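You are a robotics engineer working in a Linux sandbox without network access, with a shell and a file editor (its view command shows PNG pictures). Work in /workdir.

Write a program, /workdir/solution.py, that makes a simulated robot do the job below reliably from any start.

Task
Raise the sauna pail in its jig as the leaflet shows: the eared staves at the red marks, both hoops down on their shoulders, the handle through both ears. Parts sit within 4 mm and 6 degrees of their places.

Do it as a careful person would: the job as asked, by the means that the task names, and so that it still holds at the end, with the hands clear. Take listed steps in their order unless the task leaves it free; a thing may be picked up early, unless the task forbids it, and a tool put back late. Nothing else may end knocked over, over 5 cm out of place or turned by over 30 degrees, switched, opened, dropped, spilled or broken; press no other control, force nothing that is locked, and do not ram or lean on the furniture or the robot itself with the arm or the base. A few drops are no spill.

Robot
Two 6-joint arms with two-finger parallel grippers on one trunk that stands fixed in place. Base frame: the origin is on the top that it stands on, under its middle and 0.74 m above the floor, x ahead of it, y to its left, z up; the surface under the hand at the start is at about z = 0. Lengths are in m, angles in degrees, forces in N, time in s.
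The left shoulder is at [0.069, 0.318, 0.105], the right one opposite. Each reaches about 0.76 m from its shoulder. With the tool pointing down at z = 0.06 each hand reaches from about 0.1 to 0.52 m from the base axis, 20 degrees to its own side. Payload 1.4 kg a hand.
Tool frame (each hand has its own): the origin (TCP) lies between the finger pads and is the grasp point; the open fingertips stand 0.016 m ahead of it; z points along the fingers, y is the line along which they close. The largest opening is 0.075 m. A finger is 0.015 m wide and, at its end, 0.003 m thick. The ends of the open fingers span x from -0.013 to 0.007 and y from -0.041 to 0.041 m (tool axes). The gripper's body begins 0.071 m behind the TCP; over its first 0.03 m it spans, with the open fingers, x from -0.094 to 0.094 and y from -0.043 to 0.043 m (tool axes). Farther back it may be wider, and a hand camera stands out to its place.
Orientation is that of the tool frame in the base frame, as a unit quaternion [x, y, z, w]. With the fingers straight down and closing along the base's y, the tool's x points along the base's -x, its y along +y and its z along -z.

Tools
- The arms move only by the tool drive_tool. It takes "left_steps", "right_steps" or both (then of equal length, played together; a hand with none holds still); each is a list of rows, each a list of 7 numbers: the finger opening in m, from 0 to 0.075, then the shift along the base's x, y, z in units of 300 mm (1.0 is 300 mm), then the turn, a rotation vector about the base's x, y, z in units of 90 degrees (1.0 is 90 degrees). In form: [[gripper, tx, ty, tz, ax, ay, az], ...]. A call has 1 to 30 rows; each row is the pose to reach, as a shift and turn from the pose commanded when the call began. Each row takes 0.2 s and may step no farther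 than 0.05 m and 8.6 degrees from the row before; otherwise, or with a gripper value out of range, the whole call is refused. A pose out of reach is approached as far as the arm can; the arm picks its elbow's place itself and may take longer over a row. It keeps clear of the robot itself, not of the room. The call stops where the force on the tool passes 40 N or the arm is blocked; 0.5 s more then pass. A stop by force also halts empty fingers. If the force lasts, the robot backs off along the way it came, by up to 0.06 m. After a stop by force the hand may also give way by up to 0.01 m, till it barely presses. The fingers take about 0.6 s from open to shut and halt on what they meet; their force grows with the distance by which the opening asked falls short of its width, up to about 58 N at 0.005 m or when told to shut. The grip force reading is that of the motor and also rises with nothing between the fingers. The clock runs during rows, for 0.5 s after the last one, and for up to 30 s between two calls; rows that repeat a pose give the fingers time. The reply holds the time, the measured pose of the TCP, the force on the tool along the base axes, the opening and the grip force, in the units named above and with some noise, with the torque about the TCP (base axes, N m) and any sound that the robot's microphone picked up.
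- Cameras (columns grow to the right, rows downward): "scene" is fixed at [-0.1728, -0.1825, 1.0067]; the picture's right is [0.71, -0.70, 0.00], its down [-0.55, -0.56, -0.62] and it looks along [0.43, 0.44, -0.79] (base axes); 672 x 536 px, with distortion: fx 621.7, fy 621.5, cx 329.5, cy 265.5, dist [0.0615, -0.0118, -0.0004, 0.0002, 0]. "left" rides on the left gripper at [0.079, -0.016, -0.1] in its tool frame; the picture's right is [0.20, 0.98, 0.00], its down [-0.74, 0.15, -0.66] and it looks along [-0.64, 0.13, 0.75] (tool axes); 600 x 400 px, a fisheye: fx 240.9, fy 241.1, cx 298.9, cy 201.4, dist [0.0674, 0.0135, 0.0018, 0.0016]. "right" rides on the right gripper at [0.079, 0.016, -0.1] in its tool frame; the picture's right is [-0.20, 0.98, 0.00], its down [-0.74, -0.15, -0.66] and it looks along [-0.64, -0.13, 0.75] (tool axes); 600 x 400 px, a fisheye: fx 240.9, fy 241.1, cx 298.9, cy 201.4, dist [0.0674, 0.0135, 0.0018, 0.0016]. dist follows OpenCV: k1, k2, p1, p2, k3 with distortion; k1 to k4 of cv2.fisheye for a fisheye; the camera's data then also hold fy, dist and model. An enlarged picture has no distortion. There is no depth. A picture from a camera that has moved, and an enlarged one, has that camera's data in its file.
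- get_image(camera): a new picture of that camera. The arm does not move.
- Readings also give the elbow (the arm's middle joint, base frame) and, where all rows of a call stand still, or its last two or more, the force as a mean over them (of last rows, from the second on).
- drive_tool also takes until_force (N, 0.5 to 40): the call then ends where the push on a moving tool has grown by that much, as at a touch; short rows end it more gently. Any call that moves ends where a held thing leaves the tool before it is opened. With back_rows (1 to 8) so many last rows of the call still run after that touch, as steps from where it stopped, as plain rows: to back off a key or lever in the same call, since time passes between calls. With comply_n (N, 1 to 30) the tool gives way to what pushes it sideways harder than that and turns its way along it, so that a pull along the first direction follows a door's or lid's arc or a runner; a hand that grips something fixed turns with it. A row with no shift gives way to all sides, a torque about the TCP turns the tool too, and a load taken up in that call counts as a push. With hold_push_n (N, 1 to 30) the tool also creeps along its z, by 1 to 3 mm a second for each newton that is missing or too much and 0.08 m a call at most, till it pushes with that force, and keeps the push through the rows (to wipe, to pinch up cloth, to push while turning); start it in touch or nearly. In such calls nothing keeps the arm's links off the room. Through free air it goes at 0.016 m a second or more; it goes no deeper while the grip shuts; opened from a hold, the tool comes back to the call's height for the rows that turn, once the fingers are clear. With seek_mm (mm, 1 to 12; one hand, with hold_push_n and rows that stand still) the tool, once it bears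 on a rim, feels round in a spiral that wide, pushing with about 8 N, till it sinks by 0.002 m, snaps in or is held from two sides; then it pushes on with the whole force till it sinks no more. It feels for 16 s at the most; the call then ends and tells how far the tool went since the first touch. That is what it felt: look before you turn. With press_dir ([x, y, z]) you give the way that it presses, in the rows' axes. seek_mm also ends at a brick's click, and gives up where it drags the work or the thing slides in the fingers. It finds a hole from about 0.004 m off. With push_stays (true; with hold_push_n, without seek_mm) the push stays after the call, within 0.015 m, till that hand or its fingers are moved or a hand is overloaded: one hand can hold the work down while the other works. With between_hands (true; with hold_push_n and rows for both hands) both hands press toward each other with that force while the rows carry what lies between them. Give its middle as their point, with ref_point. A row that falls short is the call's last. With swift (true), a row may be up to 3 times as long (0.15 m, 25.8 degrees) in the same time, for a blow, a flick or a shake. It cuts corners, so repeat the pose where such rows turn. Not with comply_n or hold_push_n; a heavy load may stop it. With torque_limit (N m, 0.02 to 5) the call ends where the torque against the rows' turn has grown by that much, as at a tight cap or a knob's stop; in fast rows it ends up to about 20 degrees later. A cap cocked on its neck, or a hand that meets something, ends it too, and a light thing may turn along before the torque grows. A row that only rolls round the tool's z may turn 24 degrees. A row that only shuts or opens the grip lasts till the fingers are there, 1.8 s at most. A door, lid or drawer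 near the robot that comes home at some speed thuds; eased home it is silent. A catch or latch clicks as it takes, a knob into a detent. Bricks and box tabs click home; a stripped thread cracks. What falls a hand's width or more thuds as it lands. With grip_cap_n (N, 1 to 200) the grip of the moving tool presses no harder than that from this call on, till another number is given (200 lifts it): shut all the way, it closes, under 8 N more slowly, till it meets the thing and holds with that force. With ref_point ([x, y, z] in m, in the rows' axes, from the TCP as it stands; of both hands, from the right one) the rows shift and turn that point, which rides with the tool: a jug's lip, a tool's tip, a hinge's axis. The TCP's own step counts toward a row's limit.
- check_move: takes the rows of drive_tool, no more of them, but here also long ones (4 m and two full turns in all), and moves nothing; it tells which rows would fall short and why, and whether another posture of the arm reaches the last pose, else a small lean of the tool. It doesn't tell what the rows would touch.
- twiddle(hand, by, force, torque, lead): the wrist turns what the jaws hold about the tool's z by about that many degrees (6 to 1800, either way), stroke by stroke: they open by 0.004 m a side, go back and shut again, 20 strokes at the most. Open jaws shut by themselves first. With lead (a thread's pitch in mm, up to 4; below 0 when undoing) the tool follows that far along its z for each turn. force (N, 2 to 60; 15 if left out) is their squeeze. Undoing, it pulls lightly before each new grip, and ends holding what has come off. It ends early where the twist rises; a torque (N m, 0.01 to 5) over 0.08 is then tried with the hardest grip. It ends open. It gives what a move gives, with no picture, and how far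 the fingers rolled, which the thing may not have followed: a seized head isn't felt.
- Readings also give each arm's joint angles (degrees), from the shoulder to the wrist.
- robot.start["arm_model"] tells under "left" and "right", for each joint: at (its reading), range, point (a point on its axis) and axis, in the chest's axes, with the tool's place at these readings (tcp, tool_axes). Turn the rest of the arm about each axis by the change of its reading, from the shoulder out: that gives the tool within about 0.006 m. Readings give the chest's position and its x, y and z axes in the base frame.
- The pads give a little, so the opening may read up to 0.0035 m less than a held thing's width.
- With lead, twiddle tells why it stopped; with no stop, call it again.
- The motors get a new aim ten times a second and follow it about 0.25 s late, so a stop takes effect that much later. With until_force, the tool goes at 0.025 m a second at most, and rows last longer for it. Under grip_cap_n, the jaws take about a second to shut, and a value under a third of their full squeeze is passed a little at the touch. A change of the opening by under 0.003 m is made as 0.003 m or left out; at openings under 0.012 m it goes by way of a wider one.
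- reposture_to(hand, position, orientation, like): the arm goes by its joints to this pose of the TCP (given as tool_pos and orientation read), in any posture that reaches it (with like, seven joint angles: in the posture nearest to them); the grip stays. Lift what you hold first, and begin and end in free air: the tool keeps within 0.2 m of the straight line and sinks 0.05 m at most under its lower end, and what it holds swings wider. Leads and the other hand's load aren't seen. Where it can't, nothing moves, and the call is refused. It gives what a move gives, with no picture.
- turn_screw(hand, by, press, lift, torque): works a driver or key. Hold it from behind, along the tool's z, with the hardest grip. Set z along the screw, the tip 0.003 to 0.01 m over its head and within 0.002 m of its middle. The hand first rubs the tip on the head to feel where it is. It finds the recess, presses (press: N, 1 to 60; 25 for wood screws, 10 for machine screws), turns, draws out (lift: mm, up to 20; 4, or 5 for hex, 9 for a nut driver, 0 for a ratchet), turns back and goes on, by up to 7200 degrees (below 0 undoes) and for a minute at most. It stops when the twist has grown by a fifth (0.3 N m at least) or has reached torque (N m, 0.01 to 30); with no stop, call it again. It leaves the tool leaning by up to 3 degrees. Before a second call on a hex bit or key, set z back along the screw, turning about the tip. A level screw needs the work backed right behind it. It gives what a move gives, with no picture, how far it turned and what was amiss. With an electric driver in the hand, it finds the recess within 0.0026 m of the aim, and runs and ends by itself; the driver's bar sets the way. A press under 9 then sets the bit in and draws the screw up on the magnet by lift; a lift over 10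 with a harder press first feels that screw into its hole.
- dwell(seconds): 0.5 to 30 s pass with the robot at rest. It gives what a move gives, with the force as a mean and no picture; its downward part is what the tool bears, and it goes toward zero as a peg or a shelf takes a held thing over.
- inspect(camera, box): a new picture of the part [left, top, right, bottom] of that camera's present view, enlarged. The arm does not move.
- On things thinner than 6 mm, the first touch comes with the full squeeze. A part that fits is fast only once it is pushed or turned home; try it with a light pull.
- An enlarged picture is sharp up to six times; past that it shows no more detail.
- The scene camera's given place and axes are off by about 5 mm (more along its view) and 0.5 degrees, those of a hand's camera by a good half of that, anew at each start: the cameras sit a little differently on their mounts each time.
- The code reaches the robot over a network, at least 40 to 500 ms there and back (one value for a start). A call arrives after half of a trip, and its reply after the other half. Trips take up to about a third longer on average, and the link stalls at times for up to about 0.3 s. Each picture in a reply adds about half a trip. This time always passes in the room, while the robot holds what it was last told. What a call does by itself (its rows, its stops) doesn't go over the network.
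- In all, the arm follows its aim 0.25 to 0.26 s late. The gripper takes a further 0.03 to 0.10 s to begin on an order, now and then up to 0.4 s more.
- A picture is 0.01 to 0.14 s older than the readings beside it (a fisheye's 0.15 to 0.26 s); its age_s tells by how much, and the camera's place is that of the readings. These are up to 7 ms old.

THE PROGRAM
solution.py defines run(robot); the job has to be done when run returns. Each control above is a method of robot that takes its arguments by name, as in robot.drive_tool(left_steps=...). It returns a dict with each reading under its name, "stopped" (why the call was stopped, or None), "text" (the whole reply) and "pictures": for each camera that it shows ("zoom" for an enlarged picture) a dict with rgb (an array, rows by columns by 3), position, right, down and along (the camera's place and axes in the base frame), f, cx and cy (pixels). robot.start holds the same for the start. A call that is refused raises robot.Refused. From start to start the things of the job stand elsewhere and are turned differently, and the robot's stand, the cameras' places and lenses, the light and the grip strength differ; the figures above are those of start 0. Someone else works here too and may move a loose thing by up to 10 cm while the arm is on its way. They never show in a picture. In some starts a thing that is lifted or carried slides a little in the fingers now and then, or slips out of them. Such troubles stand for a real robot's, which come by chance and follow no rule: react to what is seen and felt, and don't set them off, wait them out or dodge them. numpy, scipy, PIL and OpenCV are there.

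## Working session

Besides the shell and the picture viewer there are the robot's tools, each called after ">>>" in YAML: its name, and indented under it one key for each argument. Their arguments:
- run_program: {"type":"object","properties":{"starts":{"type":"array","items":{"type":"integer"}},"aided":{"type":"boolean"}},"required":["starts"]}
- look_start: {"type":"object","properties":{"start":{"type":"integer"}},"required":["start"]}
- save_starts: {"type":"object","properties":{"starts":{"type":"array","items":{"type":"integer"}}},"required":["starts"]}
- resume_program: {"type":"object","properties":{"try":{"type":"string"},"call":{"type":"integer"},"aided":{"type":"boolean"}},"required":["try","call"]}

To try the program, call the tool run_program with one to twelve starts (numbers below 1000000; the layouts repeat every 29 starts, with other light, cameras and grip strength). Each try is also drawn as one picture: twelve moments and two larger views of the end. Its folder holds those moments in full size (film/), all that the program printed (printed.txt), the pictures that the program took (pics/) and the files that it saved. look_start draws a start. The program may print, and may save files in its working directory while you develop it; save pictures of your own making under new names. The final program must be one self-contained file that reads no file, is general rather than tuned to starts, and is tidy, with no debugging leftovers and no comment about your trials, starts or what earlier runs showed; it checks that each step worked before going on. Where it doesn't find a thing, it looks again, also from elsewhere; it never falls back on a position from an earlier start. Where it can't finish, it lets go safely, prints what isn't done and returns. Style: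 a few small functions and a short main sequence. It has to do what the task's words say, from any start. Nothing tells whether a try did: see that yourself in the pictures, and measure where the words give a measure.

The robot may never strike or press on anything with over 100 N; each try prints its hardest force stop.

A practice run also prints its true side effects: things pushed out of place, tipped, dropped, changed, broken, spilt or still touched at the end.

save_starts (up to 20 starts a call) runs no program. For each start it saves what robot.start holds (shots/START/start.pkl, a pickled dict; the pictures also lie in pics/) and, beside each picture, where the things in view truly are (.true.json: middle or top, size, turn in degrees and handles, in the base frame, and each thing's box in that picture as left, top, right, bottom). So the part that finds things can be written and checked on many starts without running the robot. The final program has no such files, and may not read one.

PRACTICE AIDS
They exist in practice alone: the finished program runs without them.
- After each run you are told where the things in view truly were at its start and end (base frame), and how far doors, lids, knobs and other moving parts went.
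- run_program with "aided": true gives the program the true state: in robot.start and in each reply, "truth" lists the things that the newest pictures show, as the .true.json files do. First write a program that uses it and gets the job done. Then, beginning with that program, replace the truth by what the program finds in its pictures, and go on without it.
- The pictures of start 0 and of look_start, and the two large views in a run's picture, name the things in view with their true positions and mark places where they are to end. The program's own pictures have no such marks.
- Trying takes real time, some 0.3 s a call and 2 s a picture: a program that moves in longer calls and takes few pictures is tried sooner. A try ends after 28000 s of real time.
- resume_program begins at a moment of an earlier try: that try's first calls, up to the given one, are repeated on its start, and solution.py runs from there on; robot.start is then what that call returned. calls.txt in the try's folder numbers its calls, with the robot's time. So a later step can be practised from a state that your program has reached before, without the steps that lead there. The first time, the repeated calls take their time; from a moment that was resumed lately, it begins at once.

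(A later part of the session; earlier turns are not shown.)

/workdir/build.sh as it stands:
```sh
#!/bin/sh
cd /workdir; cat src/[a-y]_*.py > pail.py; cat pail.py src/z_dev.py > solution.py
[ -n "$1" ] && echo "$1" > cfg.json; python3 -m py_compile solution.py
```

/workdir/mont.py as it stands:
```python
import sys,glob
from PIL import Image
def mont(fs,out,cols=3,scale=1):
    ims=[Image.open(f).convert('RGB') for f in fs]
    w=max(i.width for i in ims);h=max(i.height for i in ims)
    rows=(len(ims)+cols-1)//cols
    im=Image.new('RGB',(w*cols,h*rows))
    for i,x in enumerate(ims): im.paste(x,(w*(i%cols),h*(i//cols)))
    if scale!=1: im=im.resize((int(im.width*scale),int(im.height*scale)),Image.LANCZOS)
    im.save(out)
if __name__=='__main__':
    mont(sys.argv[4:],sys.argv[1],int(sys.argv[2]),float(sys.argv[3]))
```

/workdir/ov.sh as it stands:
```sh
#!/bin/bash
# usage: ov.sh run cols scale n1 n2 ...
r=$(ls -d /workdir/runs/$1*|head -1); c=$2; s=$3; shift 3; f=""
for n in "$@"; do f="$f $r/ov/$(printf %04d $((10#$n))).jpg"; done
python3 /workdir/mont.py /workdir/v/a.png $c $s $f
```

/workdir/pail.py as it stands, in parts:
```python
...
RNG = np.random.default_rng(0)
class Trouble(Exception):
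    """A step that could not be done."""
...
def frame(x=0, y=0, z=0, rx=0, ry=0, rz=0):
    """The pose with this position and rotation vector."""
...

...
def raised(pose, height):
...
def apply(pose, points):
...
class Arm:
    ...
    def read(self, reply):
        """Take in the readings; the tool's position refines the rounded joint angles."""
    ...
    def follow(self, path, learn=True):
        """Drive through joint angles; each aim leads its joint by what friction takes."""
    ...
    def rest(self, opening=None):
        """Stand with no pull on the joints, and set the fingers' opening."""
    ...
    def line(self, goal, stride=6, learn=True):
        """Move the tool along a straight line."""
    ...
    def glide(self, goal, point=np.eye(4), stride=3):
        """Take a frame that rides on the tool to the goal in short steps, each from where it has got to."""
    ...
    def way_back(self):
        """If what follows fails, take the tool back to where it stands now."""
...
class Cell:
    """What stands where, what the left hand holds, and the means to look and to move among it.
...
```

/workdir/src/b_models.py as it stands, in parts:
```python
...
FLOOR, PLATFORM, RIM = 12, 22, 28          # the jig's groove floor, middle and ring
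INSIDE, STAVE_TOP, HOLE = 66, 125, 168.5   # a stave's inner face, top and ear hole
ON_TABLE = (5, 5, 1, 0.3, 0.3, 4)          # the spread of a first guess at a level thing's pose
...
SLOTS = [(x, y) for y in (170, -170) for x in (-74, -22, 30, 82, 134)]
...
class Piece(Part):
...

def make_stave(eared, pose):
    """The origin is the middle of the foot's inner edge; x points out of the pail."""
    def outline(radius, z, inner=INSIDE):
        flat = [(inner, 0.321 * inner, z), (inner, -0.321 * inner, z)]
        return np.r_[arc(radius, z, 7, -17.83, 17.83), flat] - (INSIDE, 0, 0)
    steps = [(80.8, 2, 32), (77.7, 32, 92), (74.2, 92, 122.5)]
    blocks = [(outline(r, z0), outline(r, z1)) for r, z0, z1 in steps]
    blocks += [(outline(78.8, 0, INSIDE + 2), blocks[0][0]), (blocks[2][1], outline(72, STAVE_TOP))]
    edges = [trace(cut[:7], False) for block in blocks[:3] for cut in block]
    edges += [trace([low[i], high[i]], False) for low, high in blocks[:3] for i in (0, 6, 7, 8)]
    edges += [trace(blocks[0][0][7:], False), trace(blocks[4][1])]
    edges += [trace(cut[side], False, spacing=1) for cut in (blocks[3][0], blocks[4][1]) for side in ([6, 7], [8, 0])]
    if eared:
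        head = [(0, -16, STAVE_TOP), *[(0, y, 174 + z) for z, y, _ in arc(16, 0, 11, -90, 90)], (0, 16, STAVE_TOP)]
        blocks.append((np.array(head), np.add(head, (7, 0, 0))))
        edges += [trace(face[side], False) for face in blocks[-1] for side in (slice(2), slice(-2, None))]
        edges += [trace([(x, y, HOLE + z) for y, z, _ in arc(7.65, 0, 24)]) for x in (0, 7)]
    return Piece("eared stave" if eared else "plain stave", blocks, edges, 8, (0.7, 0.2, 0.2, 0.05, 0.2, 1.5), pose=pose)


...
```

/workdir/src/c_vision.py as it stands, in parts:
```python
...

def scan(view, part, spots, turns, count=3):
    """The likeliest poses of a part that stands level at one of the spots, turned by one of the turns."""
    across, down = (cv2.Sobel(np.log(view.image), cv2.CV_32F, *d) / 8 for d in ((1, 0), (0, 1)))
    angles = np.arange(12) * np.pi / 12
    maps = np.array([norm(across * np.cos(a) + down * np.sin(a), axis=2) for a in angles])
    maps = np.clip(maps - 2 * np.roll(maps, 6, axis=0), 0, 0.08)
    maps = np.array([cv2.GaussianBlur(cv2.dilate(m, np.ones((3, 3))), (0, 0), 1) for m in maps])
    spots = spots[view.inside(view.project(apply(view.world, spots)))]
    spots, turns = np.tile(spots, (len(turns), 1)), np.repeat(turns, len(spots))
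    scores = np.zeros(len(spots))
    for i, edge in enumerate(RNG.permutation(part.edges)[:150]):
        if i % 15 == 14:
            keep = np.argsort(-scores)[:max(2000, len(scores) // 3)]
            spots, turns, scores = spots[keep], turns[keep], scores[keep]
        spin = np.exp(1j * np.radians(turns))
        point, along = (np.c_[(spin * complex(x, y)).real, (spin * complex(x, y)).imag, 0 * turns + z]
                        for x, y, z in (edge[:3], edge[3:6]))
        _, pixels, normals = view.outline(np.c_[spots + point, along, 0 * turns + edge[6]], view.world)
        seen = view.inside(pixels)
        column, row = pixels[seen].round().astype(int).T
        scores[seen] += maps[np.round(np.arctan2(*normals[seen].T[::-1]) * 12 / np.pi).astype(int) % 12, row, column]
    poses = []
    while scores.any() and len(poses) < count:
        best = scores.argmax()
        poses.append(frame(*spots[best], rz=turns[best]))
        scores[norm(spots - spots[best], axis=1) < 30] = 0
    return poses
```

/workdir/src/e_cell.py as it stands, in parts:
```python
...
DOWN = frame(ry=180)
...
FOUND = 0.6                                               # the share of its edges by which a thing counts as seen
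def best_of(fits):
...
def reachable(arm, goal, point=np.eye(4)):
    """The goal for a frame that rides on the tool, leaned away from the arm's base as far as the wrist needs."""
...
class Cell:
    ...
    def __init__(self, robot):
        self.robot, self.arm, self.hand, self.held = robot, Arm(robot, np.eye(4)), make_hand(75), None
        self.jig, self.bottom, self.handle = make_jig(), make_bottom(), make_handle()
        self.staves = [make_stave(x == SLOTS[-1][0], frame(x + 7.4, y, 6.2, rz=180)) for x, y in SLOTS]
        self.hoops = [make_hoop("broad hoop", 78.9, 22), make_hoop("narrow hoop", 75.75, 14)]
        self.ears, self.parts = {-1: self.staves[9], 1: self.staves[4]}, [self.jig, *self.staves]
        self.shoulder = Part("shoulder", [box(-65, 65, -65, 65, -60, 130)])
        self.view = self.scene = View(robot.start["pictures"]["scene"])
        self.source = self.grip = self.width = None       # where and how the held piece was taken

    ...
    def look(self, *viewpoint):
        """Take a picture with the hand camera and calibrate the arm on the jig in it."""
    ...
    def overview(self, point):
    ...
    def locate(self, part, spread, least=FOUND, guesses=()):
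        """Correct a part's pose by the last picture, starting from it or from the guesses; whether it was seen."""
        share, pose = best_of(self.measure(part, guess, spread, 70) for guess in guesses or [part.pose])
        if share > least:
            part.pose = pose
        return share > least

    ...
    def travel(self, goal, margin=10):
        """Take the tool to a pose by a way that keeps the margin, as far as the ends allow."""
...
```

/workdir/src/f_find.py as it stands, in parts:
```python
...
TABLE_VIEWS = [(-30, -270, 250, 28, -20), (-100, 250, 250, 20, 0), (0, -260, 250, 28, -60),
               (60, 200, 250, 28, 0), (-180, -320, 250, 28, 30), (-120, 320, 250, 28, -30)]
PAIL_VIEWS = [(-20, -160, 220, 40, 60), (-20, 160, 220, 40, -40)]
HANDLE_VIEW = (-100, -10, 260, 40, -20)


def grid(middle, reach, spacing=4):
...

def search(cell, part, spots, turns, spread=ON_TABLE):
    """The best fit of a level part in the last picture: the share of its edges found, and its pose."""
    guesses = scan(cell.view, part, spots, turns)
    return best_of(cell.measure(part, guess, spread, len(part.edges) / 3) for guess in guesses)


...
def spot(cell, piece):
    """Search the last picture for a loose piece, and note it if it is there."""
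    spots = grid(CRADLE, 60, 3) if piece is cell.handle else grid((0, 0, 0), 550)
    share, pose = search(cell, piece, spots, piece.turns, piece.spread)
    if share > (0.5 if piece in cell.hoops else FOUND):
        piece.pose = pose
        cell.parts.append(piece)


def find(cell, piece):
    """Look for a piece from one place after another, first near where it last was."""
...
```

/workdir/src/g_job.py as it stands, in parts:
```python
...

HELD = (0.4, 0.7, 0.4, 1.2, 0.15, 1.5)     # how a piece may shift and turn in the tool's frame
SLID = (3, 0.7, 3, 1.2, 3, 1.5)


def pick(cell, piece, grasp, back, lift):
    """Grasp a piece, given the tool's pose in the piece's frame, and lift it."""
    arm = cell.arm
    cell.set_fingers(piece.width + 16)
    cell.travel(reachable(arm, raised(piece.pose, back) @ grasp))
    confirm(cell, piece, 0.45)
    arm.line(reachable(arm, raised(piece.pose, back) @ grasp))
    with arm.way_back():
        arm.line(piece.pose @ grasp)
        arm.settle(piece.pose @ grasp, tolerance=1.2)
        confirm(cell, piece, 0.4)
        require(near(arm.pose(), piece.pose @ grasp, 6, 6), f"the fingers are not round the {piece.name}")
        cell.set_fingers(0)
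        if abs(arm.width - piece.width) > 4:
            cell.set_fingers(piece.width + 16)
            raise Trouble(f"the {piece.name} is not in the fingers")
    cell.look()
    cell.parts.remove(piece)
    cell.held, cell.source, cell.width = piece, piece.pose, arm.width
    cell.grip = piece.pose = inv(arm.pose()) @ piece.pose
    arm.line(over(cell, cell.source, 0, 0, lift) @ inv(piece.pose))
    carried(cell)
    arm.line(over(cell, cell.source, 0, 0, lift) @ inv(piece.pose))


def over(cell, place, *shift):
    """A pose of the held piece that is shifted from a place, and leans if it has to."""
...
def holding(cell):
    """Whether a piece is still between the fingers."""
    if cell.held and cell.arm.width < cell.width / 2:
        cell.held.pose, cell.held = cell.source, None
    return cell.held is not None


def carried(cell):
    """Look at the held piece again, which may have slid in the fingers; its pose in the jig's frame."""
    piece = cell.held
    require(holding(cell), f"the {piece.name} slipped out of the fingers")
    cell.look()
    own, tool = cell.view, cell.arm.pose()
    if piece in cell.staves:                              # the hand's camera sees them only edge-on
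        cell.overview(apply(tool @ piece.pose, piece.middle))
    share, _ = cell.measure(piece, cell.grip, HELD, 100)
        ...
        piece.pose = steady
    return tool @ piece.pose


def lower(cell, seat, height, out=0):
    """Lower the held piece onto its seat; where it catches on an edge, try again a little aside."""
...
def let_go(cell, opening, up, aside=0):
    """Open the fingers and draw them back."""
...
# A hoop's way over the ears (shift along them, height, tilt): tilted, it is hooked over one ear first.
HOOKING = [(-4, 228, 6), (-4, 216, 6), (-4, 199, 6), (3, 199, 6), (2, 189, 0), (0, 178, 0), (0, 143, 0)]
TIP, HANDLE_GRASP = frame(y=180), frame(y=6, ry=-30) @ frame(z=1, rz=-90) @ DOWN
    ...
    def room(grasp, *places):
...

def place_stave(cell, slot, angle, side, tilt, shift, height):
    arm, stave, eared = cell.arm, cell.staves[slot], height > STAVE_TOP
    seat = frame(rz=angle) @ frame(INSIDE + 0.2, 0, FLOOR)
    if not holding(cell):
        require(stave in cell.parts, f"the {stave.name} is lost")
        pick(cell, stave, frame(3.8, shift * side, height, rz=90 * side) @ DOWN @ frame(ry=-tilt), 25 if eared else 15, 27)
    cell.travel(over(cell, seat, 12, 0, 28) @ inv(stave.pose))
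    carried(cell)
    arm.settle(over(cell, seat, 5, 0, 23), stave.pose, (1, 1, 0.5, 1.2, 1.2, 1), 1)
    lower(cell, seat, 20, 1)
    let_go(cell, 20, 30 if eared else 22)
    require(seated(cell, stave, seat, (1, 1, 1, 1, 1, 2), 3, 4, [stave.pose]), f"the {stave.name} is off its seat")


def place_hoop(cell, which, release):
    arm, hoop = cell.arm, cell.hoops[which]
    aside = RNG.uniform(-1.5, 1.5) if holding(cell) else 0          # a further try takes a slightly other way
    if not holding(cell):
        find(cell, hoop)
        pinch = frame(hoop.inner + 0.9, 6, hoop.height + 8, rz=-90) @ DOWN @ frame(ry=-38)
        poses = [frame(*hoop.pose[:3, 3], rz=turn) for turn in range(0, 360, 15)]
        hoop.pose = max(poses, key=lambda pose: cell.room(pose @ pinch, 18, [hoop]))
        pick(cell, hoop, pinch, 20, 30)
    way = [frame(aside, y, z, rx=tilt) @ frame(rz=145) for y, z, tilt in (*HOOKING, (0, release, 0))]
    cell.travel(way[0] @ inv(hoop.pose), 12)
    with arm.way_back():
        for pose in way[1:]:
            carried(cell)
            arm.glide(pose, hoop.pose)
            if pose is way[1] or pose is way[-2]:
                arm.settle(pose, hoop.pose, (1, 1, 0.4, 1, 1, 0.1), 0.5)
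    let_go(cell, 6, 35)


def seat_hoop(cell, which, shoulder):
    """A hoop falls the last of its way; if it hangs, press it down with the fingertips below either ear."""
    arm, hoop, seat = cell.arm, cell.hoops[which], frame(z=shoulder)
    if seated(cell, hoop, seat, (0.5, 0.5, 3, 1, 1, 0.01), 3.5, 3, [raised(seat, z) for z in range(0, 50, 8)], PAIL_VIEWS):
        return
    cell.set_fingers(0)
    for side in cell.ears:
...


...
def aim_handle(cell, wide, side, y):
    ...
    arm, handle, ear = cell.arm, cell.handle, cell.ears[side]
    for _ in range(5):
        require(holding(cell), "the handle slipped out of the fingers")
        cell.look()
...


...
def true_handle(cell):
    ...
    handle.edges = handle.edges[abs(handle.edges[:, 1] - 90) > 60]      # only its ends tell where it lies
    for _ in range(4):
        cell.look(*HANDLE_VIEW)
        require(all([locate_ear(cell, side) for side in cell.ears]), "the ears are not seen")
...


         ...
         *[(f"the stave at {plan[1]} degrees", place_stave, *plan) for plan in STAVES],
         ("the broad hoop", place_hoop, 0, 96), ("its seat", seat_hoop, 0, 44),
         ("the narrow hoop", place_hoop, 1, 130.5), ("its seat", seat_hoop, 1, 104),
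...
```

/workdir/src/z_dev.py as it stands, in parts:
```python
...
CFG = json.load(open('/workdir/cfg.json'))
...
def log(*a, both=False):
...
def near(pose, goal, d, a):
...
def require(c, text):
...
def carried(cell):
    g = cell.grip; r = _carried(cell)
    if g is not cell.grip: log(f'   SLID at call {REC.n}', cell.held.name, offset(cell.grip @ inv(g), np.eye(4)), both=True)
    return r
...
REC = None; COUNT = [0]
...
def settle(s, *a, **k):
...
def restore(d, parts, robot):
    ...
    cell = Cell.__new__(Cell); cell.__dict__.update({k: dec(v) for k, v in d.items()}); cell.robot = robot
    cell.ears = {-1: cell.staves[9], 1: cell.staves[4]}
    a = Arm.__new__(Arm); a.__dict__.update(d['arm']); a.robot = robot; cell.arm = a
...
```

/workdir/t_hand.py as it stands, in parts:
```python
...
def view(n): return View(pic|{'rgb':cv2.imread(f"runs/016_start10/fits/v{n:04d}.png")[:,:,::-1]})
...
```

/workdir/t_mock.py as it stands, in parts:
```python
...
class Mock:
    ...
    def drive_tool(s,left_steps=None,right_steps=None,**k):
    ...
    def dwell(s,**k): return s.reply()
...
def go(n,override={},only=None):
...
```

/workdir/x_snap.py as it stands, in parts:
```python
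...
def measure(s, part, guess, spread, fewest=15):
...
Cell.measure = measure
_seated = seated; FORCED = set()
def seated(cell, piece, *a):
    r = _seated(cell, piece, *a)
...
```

```bash
cd /workdir; cp -r src old/src_031; python3 - <<'E'
import re
def sub(f,a,b,n=1):
    s=open(f).read(); assert s.count(a)>=1,(f,a); assert n!=1 or s.count(a)==1,(f,a,s.count(a)); open(f,'w').write(s.replace(a,b))
f='src/c_vision.py'
sub(f,'''def scan(view, part, spots, turns, count=3):
    """The likeliest poses of a part that stands level at one of the spots, turned by one of the turns."""''','''def scan(view, part, spots, attitudes, count=3):
    """The likeliest poses of a part that lies at one of the spots in one of the attitudes."""''')
sub(f,'''    spots, turns = np.tile(spots, (len(turns), 1)), np.repeat(turns, len(spots))
''','''    spots, which = np.tile(spots, (len(attitudes), 1)), np.repeat(range(len(attitudes)), len(spots))
''')
sub(f,'''            spots, turns, scores = spots[keep], turns[keep], scores[keep]
        spin = np.exp(1j * np.radians(turns))
        point, along = (np.c_[(spin * complex(x, y)).real, (spin * complex(x, y)).imag, 0 * turns + z]
                        for x, y, z in (edge[:3], edge[3:6]))
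        _, pixels, normals = view.outline(np.c_[spots + point, along, 0 * turns + edge[6]], view.world)
''','''            spots, which, scores = spots[keep], which[keep], scores[keep]
        edges = np.array([[*apply(pose, edge[:3]), *pose[:3, :3] @ edge[3:6], edge[6]] for pose in attitudes])[which]
        edges[:, :3] += spots
        _, pixels, normals = view.outline(edges, view.world)
''')
sub(f,"poses.append(frame(*spots[best], rz=turns[best]))","poses.append(frame(*spots[best]) @ attitudes[which[best]])")
f='src/f_find.py'
sub(f,'''def search(cell, part, spots, turns, spread=ON_TABLE):
    """The best fit of a level part in the last picture: the share of its edges found, and its pose."""
    guesses = scan(cell.view, part, spots, turns)
''','''def search(cell, part, spots, turns, spread=ON_TABLE, slants=(np.eye(4),)):
    """The best fit of a part in the last picture: the share of its edges found, and its pose."""
    guesses = scan(cell.view, part, spots, [frame(rz=turn) @ slant for turn in turns for slant in slants])
''')
sub(f,'''    share, pose = search(cell, piece, spots, piece.turns, piece.spread)
    if share''','''    fits = [search(cell, piece, spots, piece.turns, piece.spread)]
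    if piece is cell.fallen and piece in cell.hoops:      # it may lie on a rack, or lean on one
        spots, spread = grid(piece.pose[:3, 3] * (1, 1, 0), 160), (4, 4, 3, 3, 3, 0.01)
        fits.append(search(cell, piece, spots + (0, 0, RIM), [0], piece.spread))
        fits.append(search(cell, piece, spots, range(0, 360, 30), spread, SLANTS))
    share, pose = best_of(fits)
    if share''')
sub(f,'''HANDLE_VIEW = (-100, -10, 260, 40, -20)
''','''HANDLE_VIEW = (-100, -10, 260, 40, -20)
SLANTS = [frame(y=-80, rx=tilt) @ frame(y=80) for tilt in (8, 14, 20, 27)]
''')
s=open(f).read(); i=s.index('def seated(')
open(f,'w').write(s[:i]+'''def sightings(cell, piece, spread, guesses, viewpoints=((), *PAIL_VIEWS, HANDLE_VIEW)):
    """The poses at which the hand's and the scene camera find a piece, from one viewpoint after another."""
    for viewpoint in viewpoints:
        for picture in (lambda: cell.look(*viewpoint), lambda: cell.overview(guesses[0][:3, 3])):
            if picture() and cell.locate(piece, spread, 0.45, guesses):
                yield piece.pose
''')
f='src/e_cell.py'
sub(f,"self.source = self.grip = self.width = None       # where and how the held piece was taken","self.source = self.grip = self.play = self.width = None     # where and how the held piece was taken\n        self.fallen = None")
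sub(f,"self.measure(part, guess, spread, 70) for guess in guesses or","self.measure(part, guess, spread, 55) for guess in guesses or")
f='src/g_job.py'
sub(f,'''HELD = (0.4, 0.7, 0.4, 1.2, 0.15, 1.5)     # how a piece may shift and turn in the tool's frame
SLID = (3, 0.7, 3, 1.2, 3, 1.5)
''','''LOOSE = (0.4, 0.7, 0.4, 1.2, 0.15, 1.5)    # how a piece may shift and turn in the tool's frame
FIRM = (0.4, 0.3, 0.4, 0.5, 0.15, 0.4)     # the same for a stave, once it has been seen there
SLIDE = np.array([3, 0, 3, 0, 3, 0])
''')
sub(f,"raised(piece.pose, back) @ grasp","piece.pose @ frame(z=back) @ grasp",2)
sub(f,"cell.held, cell.source, cell.width = piece, piece.pose, arm.width","cell.held, cell.source, cell.play, cell.width = piece, piece.pose, LOOSE, arm.width")
sub(f,'''    carried(cell)
    arm.line(over(cell, cell.source, 0, 0, lift) @ inv(piece.pose))
''','''    carried(cell)
    if piece in cell.staves:
        cell.grip, cell.play = piece.pose, FIRM
    arm.line(over(cell, cell.source, 0, 0, lift) @ inv(piece.pose))
''')
sub(f,"        cell.held.pose, cell.held = cell.source, None\n","        cell.held.pose = cell.arm.pose() @ cell.held.pose\n        cell.fallen, cell.held = cell.held, None\n")
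s=open(f).read(); i=s.index('    own, tool = cell.view'); j=s.index('    return tool @ piece.pose')
open(f,'w').write(s[:i]+'''    views, tool = [cell.view], cell.arm.pose()
    if piece in cell.staves and cell.overview(apply(tool @ piece.pose, piece.middle)):
        views.insert(0, cell.view)                        # the hand's camera sees staves only edge-on
    for cell.view in views:
        share, steady = cell.measure(piece, cell.grip, cell.play, 100)
        guesses = [inv(tool) @ raised(tool @ cell.grip, -depth) for depth in (0, 6, 12) if share]
        slid_share, slid = best_of(cell.measure(piece, guess, cell.play + SLIDE, 100) for guess in guesses)
        if slid_share > max(0.45, share) + 0.1:
            cell.grip = piece.pose = steady = slid
    if share > FOUND:
        piece.pose = steady
'''+s[j:])
s=open(f).read(); i=s.index('def place_stave'); j=s.index('def seat_hoop')
open(f,'w').write(s[:i]+'''def place_stave(cell, slot, angle, side, tilt, shift, height):
    arm, stave, eared = cell.arm, cell.staves[slot], height > STAVE_TOP
    seat, spread = frame(rz=angle) @ frame(INSIDE + 0.2, 0, FLOOR), (1, 1, 1, 1, 1, 2)
    if holding(cell):                                     # after trouble, show it to the scene camera
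        arm.line(reachable(arm, raised(arm.pose(), 20)))
        cell.look(*TABLE_VIEWS[0])
        carried(cell)
    else:
        if stave not in cell.parts:
            places = [stave.pose, in_rack(slot), seat]
            require(next(sightings(cell, stave, spread, places), None) is not None, f"the {stave.name} was not found")
            cell.parts.append(stave)
        pick(cell, stave, frame(3.8, shift * side, height, rz=90 * side) @ DOWN @ frame(ry=-tilt), 25 if eared else 15, 27)
    cell.travel(over(cell, seat, 12, 0, 28) @ inv(stave.pose))
    carried(cell)
    arm.settle(over(cell, seat, 5, 0, 23), stave.pose, (1, 1, 0.5, 1.2, 1.2, 1), 1)
    lower(cell, seat, 20, 1)
    let_go(cell, 20, 30 if eared else 22)
    poses = sightings(cell, stave, spread, [seat, stave.pose])
    require(any(near(pose, seat, 3, 4) for pose in poses), f"the {stave.name} is off its seat")


def place_hoop(cell, which, release):
    arm, hoop = cell.arm, cell.hoops[which]
    aside = RNG.uniform(-1.5, 1.5) if holding(cell) else 0          # a further try takes a slightly other way
    if not holding(cell):
        if hoop is cell.fallen and near(hoop.pose, frame(z=140, rz=145), 50, 10):
            return cell.parts.append(hoop)                          # it slipped out round the staves
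        find(cell, hoop)
        pinch = frame(hoop.inner + 0.9, 6, hoop.height + 8, rz=-90) @ DOWN @ frame(ry=-38)
        poses = [hoop.pose @ frame(rz=turn) for turn in range(0, 360, 15)]
        hoop.pose = max(poses, key=lambda pose: cell.room(pose @ pinch, 18, [hoop]))
        pick(cell, hoop, pinch, 20, 30)
    way = [frame(aside, y, z, rx=tilt) @ frame(rz=145) for y, z, tilt in (*HOOKING, (0, release + 12, 0))]
    cell.travel(way[0] @ inv(hoop.pose), 12)
    with arm.way_back():
        for pose in way[1:]:
            carried(cell)
            arm.glide(pose, hoop.pose)
            if pose is way[1]:
                arm.settle(pose, hoop.pose, (1, 1, 0.4, 1, 1, 0.1), 0.5)
        lower(cell, frame(z=release, rz=145), 12)
    let_go(cell, 6, 35)


'''+s[j:])
sub(f,'''    if seated(cell, hoop, seat, (0.5, 0.5, 3, 1, 1, 0.01), 3.5, 3, [raised(seat, z) for z in range(0, 50, 8)], PAIL_VIEWS):
        return
''','''    poses = sightings(cell, hoop, (0.5, 0.5, 3, 1, 1, 0.01), [raised(seat, z) for z in range(0, 64, 8)], PAIL_VIEWS)
    if any(near(pose, seat, 3.5, 3) for pose in poses):
        return
''')
sub(f,"(0, 178, 0), (0, 143, 0)]","(0, 178, 0), (0, 150, 0)]")
sub(f,'place_hoop, 0, 96)','place_hoop, 0, 95.5)')
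sub(f,'''    for _ in range(4):
        try:''','''    for _ in range(5):
        try:''')
f='src/b_models.py'
sub(f,'''def make_stave(eared, pose):
    """The origin''','''def in_rack(slot):
    return frame(SLOTS[slot][0] + 7.4, SLOTS[slot][1], 6.2, rz=180)


def make_stave(eared, pose):
    """The origin''')
sub('src/e_cell.py',"[make_stave(x == SLOTS[-1][0], frame(x + 7.4, y, 6.2, rz=180)) for x, y in SLOTS]","[make_stave(slot in (4, 9), in_rack(slot)) for slot in range(10)]")
sub('src/z_dev.py',"    cell.ears = {-1","    cell.__dict__.setdefault('fallen', None); cell.__dict__.setdefault('play', LOOSE)\n    cell.ears = {-1")
sub('src/z_dev.py',"if g is not cell.grip: log","if g is not cell.grip and cell.held: log")
s=open('x_snap.py').read(); open('x_snap.py','w').write(s[:s.index('_seated = seated')])
E
./build.sh '{"keep":0,"extra":"/workdir/x_snap.py"}'; cat t_mock.py | head -60; timeout 500 python3 t_m2.py 0 2>&1 | tail -25
```

```text
"""Kinematic dry run: no vision (fits return the prior), truth for the loose pieces."""
import sys,pickle,json,time,importlib
import pail as S
from pail import *
np.set_printoptions(precision=2,suppress=True,linewidth=200)
class Mock:
    class Refused(Exception): pass
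    def __init__(s,n):
        s.start=pickle.load(open(f'shots/{n}/start.pkl','rb')); s.k=Arm(s,np.eye(4)); s.q=s.k.motor.copy(); s.aim=s.k.tool; s.open=.075; s.n=0; s.rows=0
    def reply(s):
        p=s.k.nominal(s.q)[0]; q=np.insert(s.q,2,0); s.n+=1
        return {'left_joint angles':q.tolist(),'left_tool_pos':p[:3,3]/1000,'left_opening':s.open,'left_contact_force':[0,0,0],'stopped':None,'text':''}
    def drive_tool(s,left_steps=None,right_steps=None,**k):
        rows=np.array(left_steps or right_steps); assert len(rows)<=30; s.rows+=len(rows)
        P=[moved(s.aim,r[1:]*ROW) for r in rows]
        for a,b in zip([s.aim]+P,P):
            o=offset(b,a); assert norm(o[:3])<50 and norm(o[3:])<8.6,o
        if left_steps:
            s.open=rows[-1][0] or s.want/1000
            for p in P:
                for _ in range(10):
                    now,J=s.k.nominal(s.q); s.q=s.q+np.linalg.solve(J,offset(p,now))
            s.aim=P[-1]
        return s.reply()
    def dwell(s,**k): return s.reply()
    def get_image(s,camera): s.n+=1; return {'pictures':{camera:s.start['pictures'][camera]}}
    def inspect(s,camera,box): s.n+=1; return {'pictures':{'zoom':s.start['pictures'][camera]}}
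S.FRICTION[:]=0; S.BACKLASH[:]=0
S.fit=lambda view,part,place,cov,scenery,fewest=15:(np.zeros(len(cov)),cov,1.0)
_pick=S.pick
def pick(cell,piece,grasp,*a):
    cell.robot.want=piece.width
    if piece.name=='bottom': 
        t=piece.pose@grasp; print('  bottom at',piece.pose[:2,3],'lean',np.degrees(np.arccos(-t[2,2])).round(),'room',round(cell.room(t,38,[piece]),2))
    _pick(cell,piece,grasp,*a)
S.pick=pick
import os
LEAF=pickle.load(open('v/leaf.pkl','rb')) if os.path.exists('v/leaf.pkl') else {}
def go(n,override={},only=None):
    r=Mock(n); T={t['name']:t for t in json.load(open(f'shots/{n}/pics/000_scene.true.json'))['things']}
    def place(name):
        t=T[name]; c=np.array(t['centre'])*1000-(300,350,0); return frame(*override.get(name,c[:2]),0,rz=t['yaw'])
    def spot(cell,piece):
        piece.pose=frame(*CRADLE) if piece is cell.handle else place({'bottom':'pail bottom'}.get(piece.name,piece.name)); cell.parts.append(piece)
    S.spot=spot
    def station(cell):
        arm=cell.arm; arm.lead[:]=0; arm.base=frame(-300,-350); L=make_leaflet()
        L.pose=LEAF.get(n,frame(200,-20))
        cell.parts+=[L]; cell.scene.world=cell.scene.world@inv(arm.base); cell.shoulder.pose=arm.base@frame(*arm.pivots[0])
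    cell=Cell(r); station(cell); t=time.time()
    for name,*step in S.STEPS[1:only]:
        if not S.persist(cell,*step): print('FAILED',n,name); S.persist(cell,S.put_back); break
    print('start',n,'calls',r.n,'rows',r.rows,'time',round(time.time()-t)); return cell
if __name__=='__main__':
    for n in sys.argv[1:]: go(int(n))
place_bottom () True 4.9
place_stave (4, 90, -1, 38, 4, 145) True 2.8
place_stave (9, 270, 1, 45, 8, 145) True 3.0
place_stave (0, 126, -1, 40, -7, 122) True 1.1
place_stave (6, 234, 1, 42, -9, 123) True 1.5
place_stave (5, 198, -1, -5, 0, 113) True 2.9
place_stave (2, 162, -1, 25, -5, 123) True 1.9
place_stave (1, 54, -1, 0, -8, 119) True 1.3
place_stave (3, 18, -1, 15, 0, 113) True 1.8
place_stave (7, 306, 1, 0, 0, 119) True 2.1
place_stave (8, 342, 1, 25, -5, 123) True 3.5
place_hoop (0, 95.5) True 3.5
seat_hoop (0, 44) True 0.6
place_hoop (1, 130.5) True 2.3
seat_hoop (1, 104) True 1.0
place_handle () True 1.2
Trouble: the handle does not lie midway in upright ears
Trouble: the handle does not lie midway in upright ears
Trouble: the handle does not lie midway in upright ears
Trouble: the handle does not lie midway in upright ears
Trouble: the handle does not lie midway in upright ears
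true_handle () False 9.5
FAILED 0 its centring
put_back () True 0.0
start 0 calls 981 rows 4304 time 46
```

```bash
cd /workdir; cat > t_m5.py <<'E'
from t_mock import *
_l=S.lower; done=set()
def lower(cell,*a):
    if cell.held not in done: done.add(cell.held); raise S.Trouble('forced')
    _l(cell,*a)
S.lower=lower
_p=S.persist
def persist(cell,step,*a):
    t=time.time(); r=_p(cell,step,*a); print(step.__name__,a,r,round(time.time()-t,1),flush=True); return r
S.persist=persist
go(int(sys.argv[1]),only=17)
E
timeout 550 python3 t_m5.py 0 2>&1 | tail -32
cat > x_drop.py <<'E'
exec(open('/workdir/x_snap.py').read())
DROPS = list(CFG['drops'])
_travel = Cell.travel
def travel(s, goal, margin=10):
    if s.held in s.hoops and margin == 12 and DROPS:
        f = DROPS.pop(0); arm = s.arm; follow = arm.follow
        arm.follow = lambda path: follow(path[:max(1, int(len(path) * f))])
        try: _travel(s, goal, margin)
        finally: del arm.follow
        log('   DROP', f, 'at call', REC.n, (arm.pose() @ s.held.pose)[:3, 3], both=True)
        s.robot.drive_tool(left_steps=[[0.008, 0, 0, 0, 0, 0, 0]] * 4); arm.opening = 0; arm.rest(0)
        raise Trouble('dropped')
    _travel(s, goal, margin)
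Cell.travel = travel
_spot = spot
def spot(cell, piece):
    t = time.time(); _spot(cell, piece)
    log('   SPOT', REC.n, piece in cell.parts, piece.pose[:3, 3], piece.pose[:3, 2], f'{time.time() - t:.0f}s', [(t['name'], t.get('centre')) for t in REC.truth or [] if t['name'] == piece.name], both=True)
Cell_look = Cell.look
def persist(cell, step, *a):
    left = 3
    while left:
        n = len(DROPS)
        try: step(cell, *a); return True
        except (Trouble, cell.robot.Refused) as t:
            print('Trouble:', t); cell.arm.read(cell.robot.dwell(seconds=1)); left = 3 if len(DROPS) < n else left - 1
    return False
E
```

```text
calibrate_arm () True 1.2
  bottom at [115. 298.] lean 20.0 room -0.12
place_bottom () True 4.0
Trouble: forced
place_stave (4, 90, -1, 38, 4, 145) True 4.7
Trouble: forced
place_stave (9, 270, 1, 45, 8, 145) True 5.8
Trouble: forced
place_stave (0, 126, -1, 40, -7, 122) True 3.1
Trouble: forced
place_stave (6, 234, 1, 42, -9, 123) True 3.8
Trouble: forced
place_stave (5, 198, -1, -5, 0, 113) True 7.9
Trouble: forced
place_stave (2, 162, -1, 25, -5, 123) True 10.6
Trouble: forced
place_stave (1, 54, -1, 0, -8, 119) True 2.7
Trouble: forced
place_stave (3, 18, -1, 15, 0, 113) True 3.4
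Trouble: forced
place_stave (7, 306, 1, 0, 0, 119) True 2.7
Trouble: forced
place_stave (8, 342, 1, 25, -5, 123) True 4.9
Trouble: forced
place_hoop (0, 95.5) True 3.9
seat_hoop (0, 44) True 0.8
Trouble: forced
place_hoop (1, 130.5) True 2.8
seat_hoop (1, 104) True 0.7
start 0 calls 757 rows 3319 time 63
```

```bash
cd /workdir; sed -i 's/^Cell_look.*//; s/^    log(.   SPOT/    log('"'"'   SPOT/' x_drop.py; ./build.sh '{"keep":0,"extra":"/workdir/x_drop.py","resume":"/workdir/runs/031_start6/ck15.pkl","drops":[0.56,0.45,0.35,0.65,0.75],"stop":17}'
```

```text
(no output)
```

>>> resume_program:
  try: "031_start6"
  call: 481
  aided: true

```text
start 6: the program ran to its end; ended at 1155 s after 139 calls; force stops 0; side effects: none; picture: runs/032_start6/film.png
truly, at the start (base frame, m): pail bottom middle [0.486, 0.691, 0.025], turned -78.0 degrees; plain stave middle [0.226, 0.52, 0.069], turned -90.0 degrees; plain stave middle [0.278, 0.52, 0.069], turned -90.0 degrees; plain stave middle [0.33, 0.52, 0.069], turned -90.0 degrees; plain stave middle [0.382, 0.52, 0.069], turned -90.0 degrees; eared stave middle [0.434, 0.52, 0.1], turned -90.0 degrees; plain stave middle [0.226, 0.18, 0.069], turned -90.0 degrees; plain stave middle [0.278, 0.18, 0.069], turned -90.0 degrees; plain stave middle [0.33, 0.18, 0.069], turned -90.0 degrees; plain stave middle [0.382, 0.18, 0.069], turned -90.0 degrees; eared stave middle [0.434, 0.18, 0.1], turned -90.0 degrees; broad hoop middle [0.278, 0.715, 0.011], turned -75.0 degrees; narrow hoop middle [0.179, 0.033, 0.007], turned -99.0 degrees; pail handle middle [0.44, 0.025, 0.027], turned -90.0 degrees; new leather middle [0.3, -0.365, 0.008], turned -90.0 degrees; new leather middle [0.25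, -0.44, 0.008], turned -90.0 degrees
truly, at the end (base frame, m): pail bottom middle [0.3, 0.349, 0.047], turned -90.0 degrees; plain stave middle [0.258, 0.41, 0.075], turned -144.0 degrees; plain stave middle [0.343, 0.409, 0.075], turned 144.0 degrees; plain stave middle [0.229, 0.373, 0.075], turned -108.0 degrees; plain stave middle [0.37, 0.373, 0.075], turned 108.0 degrees; eared stave middle [0.3, 0.423, 0.106], turned -180.0 degrees; plain stave middle [0.231, 0.327, 0.075], turned -72.0 degrees; plain stave middle [0.257, 0.29, 0.075], turned -36.0 degrees; plain stave middle [0.343, 0.29, 0.075], turned 36.0 degrees; plain stave middle [0.37, 0.327, 0.075], turned 72.0 degrees; eared stave middle [0.3, 0.276, 0.106], turned 0.0 degrees; broad hoop middle [0.3, 0.35, 0.055], turned -61.0 degrees; narrow hoop middle [0.465, 0.293, 0.014], turned 37.0 degrees; pail handle middle [0.443, 0.034, 0.03], turned -85.0 degrees; new leather middle [0.3, -0.365, 0.008], turned -90.0 degrees; new leather middle [0.25, -0.44, 0.008], turned -90.0 degrees
31])]
Trouble: the narrow hoop is not where it was
   SPOT 515 False [  57.77 -222.29   15.79] [ 0.09 -0.31  0.95] 3s [('narrow hoop', [0.345, 0.13, 0.031])]
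   SPOT 517 False [  57.77 -222.29   15.79] [ 0.09 -0.31  0.95] 4s [('narrow hoop', [0.345, 0.13, 0.031])]
   SPOT 519 True [  45.01 -217.95   25.17] [ 0.01 -0.31  0.95] 4s [('narrow hoop', [0.345, 0.13, 0.031])]
   DROP 0.45 at call 533 [ 109.89 -184.51  261.04]
   !! 534 None ['heard: thud']
Trouble: dropped
   SPOT 538 False [ 109.55 -184.54  265.3 ] [-0.27 -0.05  0.96] 3s [('narrow hoop', [0.461, 0.194, 0.022])]
   SPOT 540 True [ 165.03 -157.56   10.89] [0.18 0.05 0.98] 3s [('narrow hoop', [0.461, 0.194, 0.022])]
   DROP 0.35 at call 553 [ 147.94 -101.93  137.47]
   !! 554 None ['heard: thud']
Trouble: dropped
   SPOT 558 False [ 149.48 -102.05  140.23] [0.03 0.03 1.  ] 2s [('narrow hoop', [0.467, 0.242, 0.022])]
   SPOT 560 False [ 149.48 -102.05  140.23] [0.03 0.03 1.  ] 2s [('narrow hoop', [0.467, 0.242, 0.022])]
   SPOT 563 False [ 149.48 -102.05  140.23] [0.03 0.03 1.  ] 1s [('narrow hoop', [0.467, 0.242, 0.022])]
   SPOT 566 True [ 161.21 -109.1    18.98] [0.13 0.16 0.98] 3s [('narrow hoop', [0.467, 0.242, 0.022])]
   DROP 0.65 at call 580 [ 91.09 -80.28 201.32]
Trouble: dropped
   SPOT 585 False [ 90.71 -80.39 202.1 ] [0.18 0.07 0.98] 2s [('narrow hoop', [0.465, 0.293, 0.014])]
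   SPOT 587 False [ 90.71 -80.39 202.1 ] [0.18 0.07 0.98] 2s [('narrow hoop', [0.465, 0.293, 0.014])]
   SPOT 590 False [ 90.71 -80.39 202.1 ] [0.18 0.07 0.98] 1s [('narrow hoop', [0.465, 0.293, 0.014])]
   SPOT 593 True [ 180.72 -190.65   28.98] [0.52 0.01 0.85] 3s [('narrow hoop', [0.465, 0.293, 0.014])]
Trouble: the narrow hoop is not where it was
   SPOT 601 False [ 180.72 -190.65   28.98] [0.52 0.01 0.85] 3s [('narrow hoop', [0.465, 0.293, 0.014])]
   SPOT 603 False [ 180.72 -190.65   28.98] [0.52 0.01 0.85] 3s [('narrow hoop', [0.465, 0.293, 0.014])]
   SPOT 605 True [ 103.85 -288.09   37.66] [0.5  0.06 0.86] 3s [('narrow hoop', [0.465, 0.293, 0.014])]
Trouble: the narrow hoop is not where it was
   SPOT 611 False [ 103.85 -288.09   37.66] [0.5  0.06 0.86] 3s [('narrow hoop', [0.465, 0.293, 0.014])]
   SPOT 613 False [ 103.85 -288.09   37.66] [0.5  0.06 0.86] 3s [('narrow hoop', [0.465, 0.293, 0.014])]
   SPOT 615 True [ 112.32 -289.98   39.52] [0.59 0.11 0.8 ] 4s [('narrow hoop', [0.465, 0.293, 0.014])]
Trouble: the narrow hoop is not where it was
NOT DONE the narrow hoop
== end: call 620, 634s cpu 80 15:481
```

```bash
cd /workdir; grep -v "jig\|route" runs/032_start6/log.txt | cut -c1-140 | sed -n 1,200p | grep -v "hoop 0.[012]"; ./ov.sh 032_start6 3 0.55 515 517 519 585 590 593
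```

```text
== 15 the narrow hoop: call 481, 0s
   [484] narrow hoop 0.39 n282 [-1.44 -0.26  0.03 -0.01 -0.   -0.  ]
   SPOT 484 False [0. 0. 0.] [0. 0. 1.] 1s [('narrow hoop', [0.179, 0.033, 0.007])]
   [487] narrow hoop 0.67 n375 [ 0.1   0.32 -2.04  0.13 -0.12  0.  ]
   SPOT 487 True [-121.9  -317.68   -2.04] [-0. -0.  1.] 1s [('narrow hoop', [0.179, 0.033, 0.007])]
   [491] narrow hoop 0.86 n289 [ 0.07 -1.37  2.22 -0.28  0.33 -0.  ]
   settle 1.16 in 2
   [496] narrow hoop 0.92 n297 [-0.17  0.22  0.07  0.09 -0.01 -0.  ]
   near True [-1.18  0.69  0.14 -0.01 -0.24 -0.1 ] 6 6
   width 1.7
   [500] narrow hoop 0.91 n302 [-0.12  0.6  -0.03  0.54  0.06 -2.78]
   [500] narrow hoop 0.90 n303 [-0.96  0.73  0.56  1.04  0.07 -2.13]
   [500] narrow hoop 0.90 n303 [-4.53  0.92 -4.22  1.02  0.06 -2.18]
   [500] narrow hoop 0.49 n307 [ 0.98  0.04  1.81  1.23 -0.32 -1.65]
   !! 502 stopped in row 23 (left hand): the held thing left the tool; the commanded pose is now the measured one []
   DROP 0.56 at call 502 [  34.58 -196.17  170.5 ]
   near False [-140.46  140.93   30.39  -10.47   -6.64  -58.56] 50 10
   [507] narrow hoop 0.30 n361 [-7.82  6.4  -0.28  0.07 -0.19  0.  ]
   SPOT 507 False [  34.22 -196.    170.39] [-0.11 -0.17  0.98] 2s [('narrow hoop', [0.345, 0.13, 0.031])]
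   [509] narrow hoop 0.42 n168 [-6.1  12.41 -0.33  0.07  0.07  0.  ]
   [509] narrow hoop 0.69 n202 [-8.47  3.64  4.19 10.48 -4.41  0.  ]
   SPOT 509 True [  57.77 -222.29   15.79] [ 0.09 -0.31  0.95] 2s [('narrow hoop', [0.345, 0.13, 0.031])]
   [512] narrow hoop 0.31 n306 [ 5.33 -2.65  5.87 -0.91  0.46  0.  ]
   near False [-174.82  148.96 -124.21   -6.13  -18.4   -39.94] 50 10
   SPOT 515 False [  57.77 -222.29   15.79] [ 0.09 -0.31  0.95] 3s [('narrow hoop', [0.345, 0.13, 0.031])]
   [517] narrow hoop 0.39 n192 [-3.98  5.09 -0.14  0.03  0.01  0.  ]
   SPOT 517 False [  57.77 -222.29   15.79] [ 0.09 -0.31  0.95] 4s [('narrow hoop', [0.345, 0.13, 0.031])]
   [519] narrow hoop 0.41 n209 [-7.71  3.13 -0.52  0.1   0.09 -0.  ]
   [519] narrow hoop 0.31 n193 [-18.46  -3.01  -0.63   0.03  -0.04  -0.  ]
   [519] narrow hoop 0.33 n319 [ 2.62  0.75 -0.53  0.06 -0.02 -0.  ]
   [519] narrow hoop 0.32 n368 [-2.71  1.02  0.71  0.11 -0.13 -0.  ]
   [519] narrow hoop 0.33 n371 [-2.31 -1.92  0.04 -0.04  0.14 -0.  ]
   [519] narrow hoop 0.77 n368 [ 3.24  0.35 -2.46 -2.14  0.49  0.  ]
   [519] narrow hoop 0.59 n300 [-8.62  2.12  0.01  2.17 -2.78 -0.  ]
   [519] narrow hoop 0.75 n324 [-4.53 -8.45  4.65  8.04 -0.    0.  ]
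   SPOT 519 True [  45.01 -217.95   25.17] [ 0.01 -0.31  0.95] 4s [('narrow hoop', [0.345, 0.13, 0.031])]
   [522] narrow hoop 0.82 n305 [-0.27 -1.07 -1.29 -0.53 -0.11  0.  ]
   settle 0.39 in 2
   [527] narrow hoop 0.81 n301 [-0.04 -0.11  0.11 -0.08 -0.03 -0.  ]
   near True [ 0.14  0.14  0.34  0.1   0.07 -0.21] 6 6
   width 1.2
   [531] narrow hoop 0.83 n303 [ 0.08 -0.37  0.2  -0.41  0.01 -0.64]
   [531] narrow hoop 0.82 n302 [-0.62 -0.31  0.81 -0.01  0.01 -0.13]
   [531] narrow hoop 0.82 n302 [-3.16  1.29 -4.28 -0.29 -0.01 -0.55]
   [531] narrow hoop 0.81 n302 [-5.45  2.86 -9.6  -0.71 -0.05 -1.12]
   DROP 0.45 at call 533 [ 109.89 -184.51  261.04]
   !! 534 None ['heard: thud']
   near False [-195.58   88.33  125.3   -14.96    6.33  -42.68] 50 10
   [538] narrow hoop 0.32 n361 [-7.21  6.14 -0.31 -0.12 -0.11  0.  ]
   [538] narrow hoop 0.30 n304 [ 1.55  3.94 -0.04  0.97 -1.76 -0.  ]
   SPOT 538 False [ 109.55 -184.54  265.3 ] [-0.27 -0.05  0.96] 3s [('narrow hoop', [0.461, 0.194, 0.022])]
   [540] narrow hoop 0.40 n214 [-9.69 -6.36 -0.61 -0.08  0.22  0.  ]
   [540] narrow hoop 0.47 n209 [-11.45  -6.64   0.14   0.03   0.07  -0.  ]
   [540] narrow hoop 0.75 n232 [ 4.84  3.14 -0.68  2.73 -2.74  0.  ]
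   [540] narrow hoop 0.35 n362 [ 7.32 -5.27  1.72 -0.82  5.    0.  ]
   [540] narrow hoop 0.42 n207 [-3.25 -6.4   4.73  0.15 -6.08  0.  ]
   SPOT 540 True [ 165.03 -157.56   10.89] [0.18 0.05 0.98] 3s [('narrow hoop', [0.461, 0.194, 0.022])]
   [543] narrow hoop 0.81 n294 [2.92 3.74 3.33 0.18 0.07 0.  ]
   settle 0.60 in 1
   [547] narrow hoop 0.84 n301 [-0.12  0.39  0.17  0.11 -0.06  0.  ]
   near True [ 0.18 -0.01  0.69  0.21 -0.31  0.1 ] 6 6
   width 1.7
   [551] narrow hoop 0.85 n299 [-0.04 -0.14 -0.01  0.23 -0.05 -0.9 ]
   [551] narrow hoop 0.86 n300 [-0.41 -0.12  0.26  0.44 -0.06 -0.63]
   [551] narrow hoop 0.87 n300 [-3.15  0.29 -5.    0.48 -0.07 -0.59]
   [551] narrow hoop 0.50 n305 [ 3.44  0.11  0.69  0.74 -0.47 -0.23]
   DROP 0.35 at call 553 [ 147.94 -101.93  137.47]
   !! 554 None ['heard: thud']
   near False [-180.97   -2.14    0.23    2.33   -0.06  -17.07] 50 10
   [558] narrow hoop 0.32 n367 [-10.51  10.44  -0.76   0.06  -0.14   0.  ]
   SPOT 558 False [ 149.48 -102.05  140.23] [0.03 0.03 1.  ] 2s [('narrow hoop', [0.467, 0.242, 0.022])]
   [560] narrow hoop 0.30 n168 [ 1.38 -3.62  0.02  0.06  0.   -0.  ]
   [560] narrow hoop 0.31 n180 [-6.53 18.29 -0.51 -0.09 -0.03  0.  ]
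   [560] narrow hoop 0.40 n194 [-1.01  7.28 -7.33 -0.52  3.38 -0.  ]
   SPOT 560 False [ 149.48 -102.05  140.23] [0.03 0.03 1.  ] 2s [('narrow hoop', [0.467, 0.242, 0.022])]
   [563] narrow hoop 0.31 n366 [-14.13  -7.14  -0.86   0.16  -0.05  -0.  ]
   [563] narrow hoop 0.36 n276 [-11.1   -0.9   -0.91   0.03   0.03  -0.  ]
   [563] narrow hoop 0.32 n302 [-5.87  3.29 -0.02  0.15 -0.08  0.  ]
   SPOT 563 False [ 149.48 -102.05  140.23] [0.03 0.03 1.  ] 1s [('narrow hoop', [0.467, 0.242, 0.022])]
   [566] narrow hoop 0.39 n179 [ 2.6  -0.84  0.82  0.06  0.16 -0.  ]
   [566] narrow hoop 0.37 n246 [ 0.56  2.98  0.31 -0.21  0.04  0.  ]
   [566] narrow hoop 0.43 n261 [-12.84  17.85  -0.49  -0.15  -0.04  -0.  ]
   [566] narrow hoop 0.49 n328 [-4.01 -1.01  8.61  1.67  6.1   0.  ]
   [566] narrow hoop 0.43 n299 [ 3.14 -0.13  6.94  4.19  3.24 -0.  ]
   [566] narrow hoop 0.86 n255 [-0.76 -3.76  0.55 -2.4  -1.92 -0.  ]
   SPOT 566 True [ 161.21 -109.1    18.98] [0.13 0.16 0.98] 3s [('narrow hoop', [0.467, 0.242, 0.022])]
   [570] narrow hoop 0.84 n319 [ 5.99 -1.96 -4.06 -0.24 -0.72  0.  ]
   settle 0.87 in 0
   [573] narrow hoop 0.78 n301 [-1.68 -0.64  0.95  0.02 -0.02  0.  ]
   near True [-0.58 -0.13 -0.64  0.08 -0.05 -0.19] 6 6
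   width 2.0
   [577] narrow hoop 0.74 n302 [-0.43  1.72 -0.58  0.95 -0.17 -2.42]
   [577] narrow hoop 0.76 n302 [-0.44  1.75 -0.78  0.89 -0.21 -2.39]
   [577] narrow hoop 0.77 n300 [-4.73  1.05 -4.99  1.03 -0.21 -2.2 ]
   [577] narrow hoop 0.48 n316 [-0.52 -0.27  1.88  1.2  -0.12 -1.84]
   DROP 0.65 at call 580 [ 91.09 -80.28 201.32]
   near False [-120.41   13.83   62.1    10.84   -2.8   -39.48] 50 10
   [585] narrow hoop 0.34 n367 [-12.89   7.08  -1.28  -0.1    0.16  -0.  ]
   SPOT 585 False [ 90.71 -80.39 202.1 ] [0.18 0.07 0.98] 2s [('narrow hoop', [0.465, 0.293, 0.014])]
   [587] narrow hoop 0.36 n241 [-3.82  3.74 -2.72  2.48  5.16 -0.  ]
   [587] narrow hoop 0.43 n236 [-3.04  5.83 10.95 -1.15 -6.06  0.  ]
   SPOT 587 False [ 90.71 -80.39 202.1 ] [0.18 0.07 0.98] 2s [('narrow hoop', [0.465, 0.293, 0.014])]
   [590] narrow hoop 0.34 n296 [-2.75  2.02 -0.24 -0.09  0.06 -0.  ]
   [590] narrow hoop 0.34 n366 [-8.22 -1.48 -0.65 -0.19 -0.25  0.  ]
   SPOT 590 False [ 90.71 -80.39 202.1 ] [0.18 0.07 0.98] 1s [('narrow hoop', [0.465, 0.293, 0.014])]
   [593] narrow hoop 0.38 n202 [11.69  2.17  0.69  0.01  0.17 -0.  ]
```

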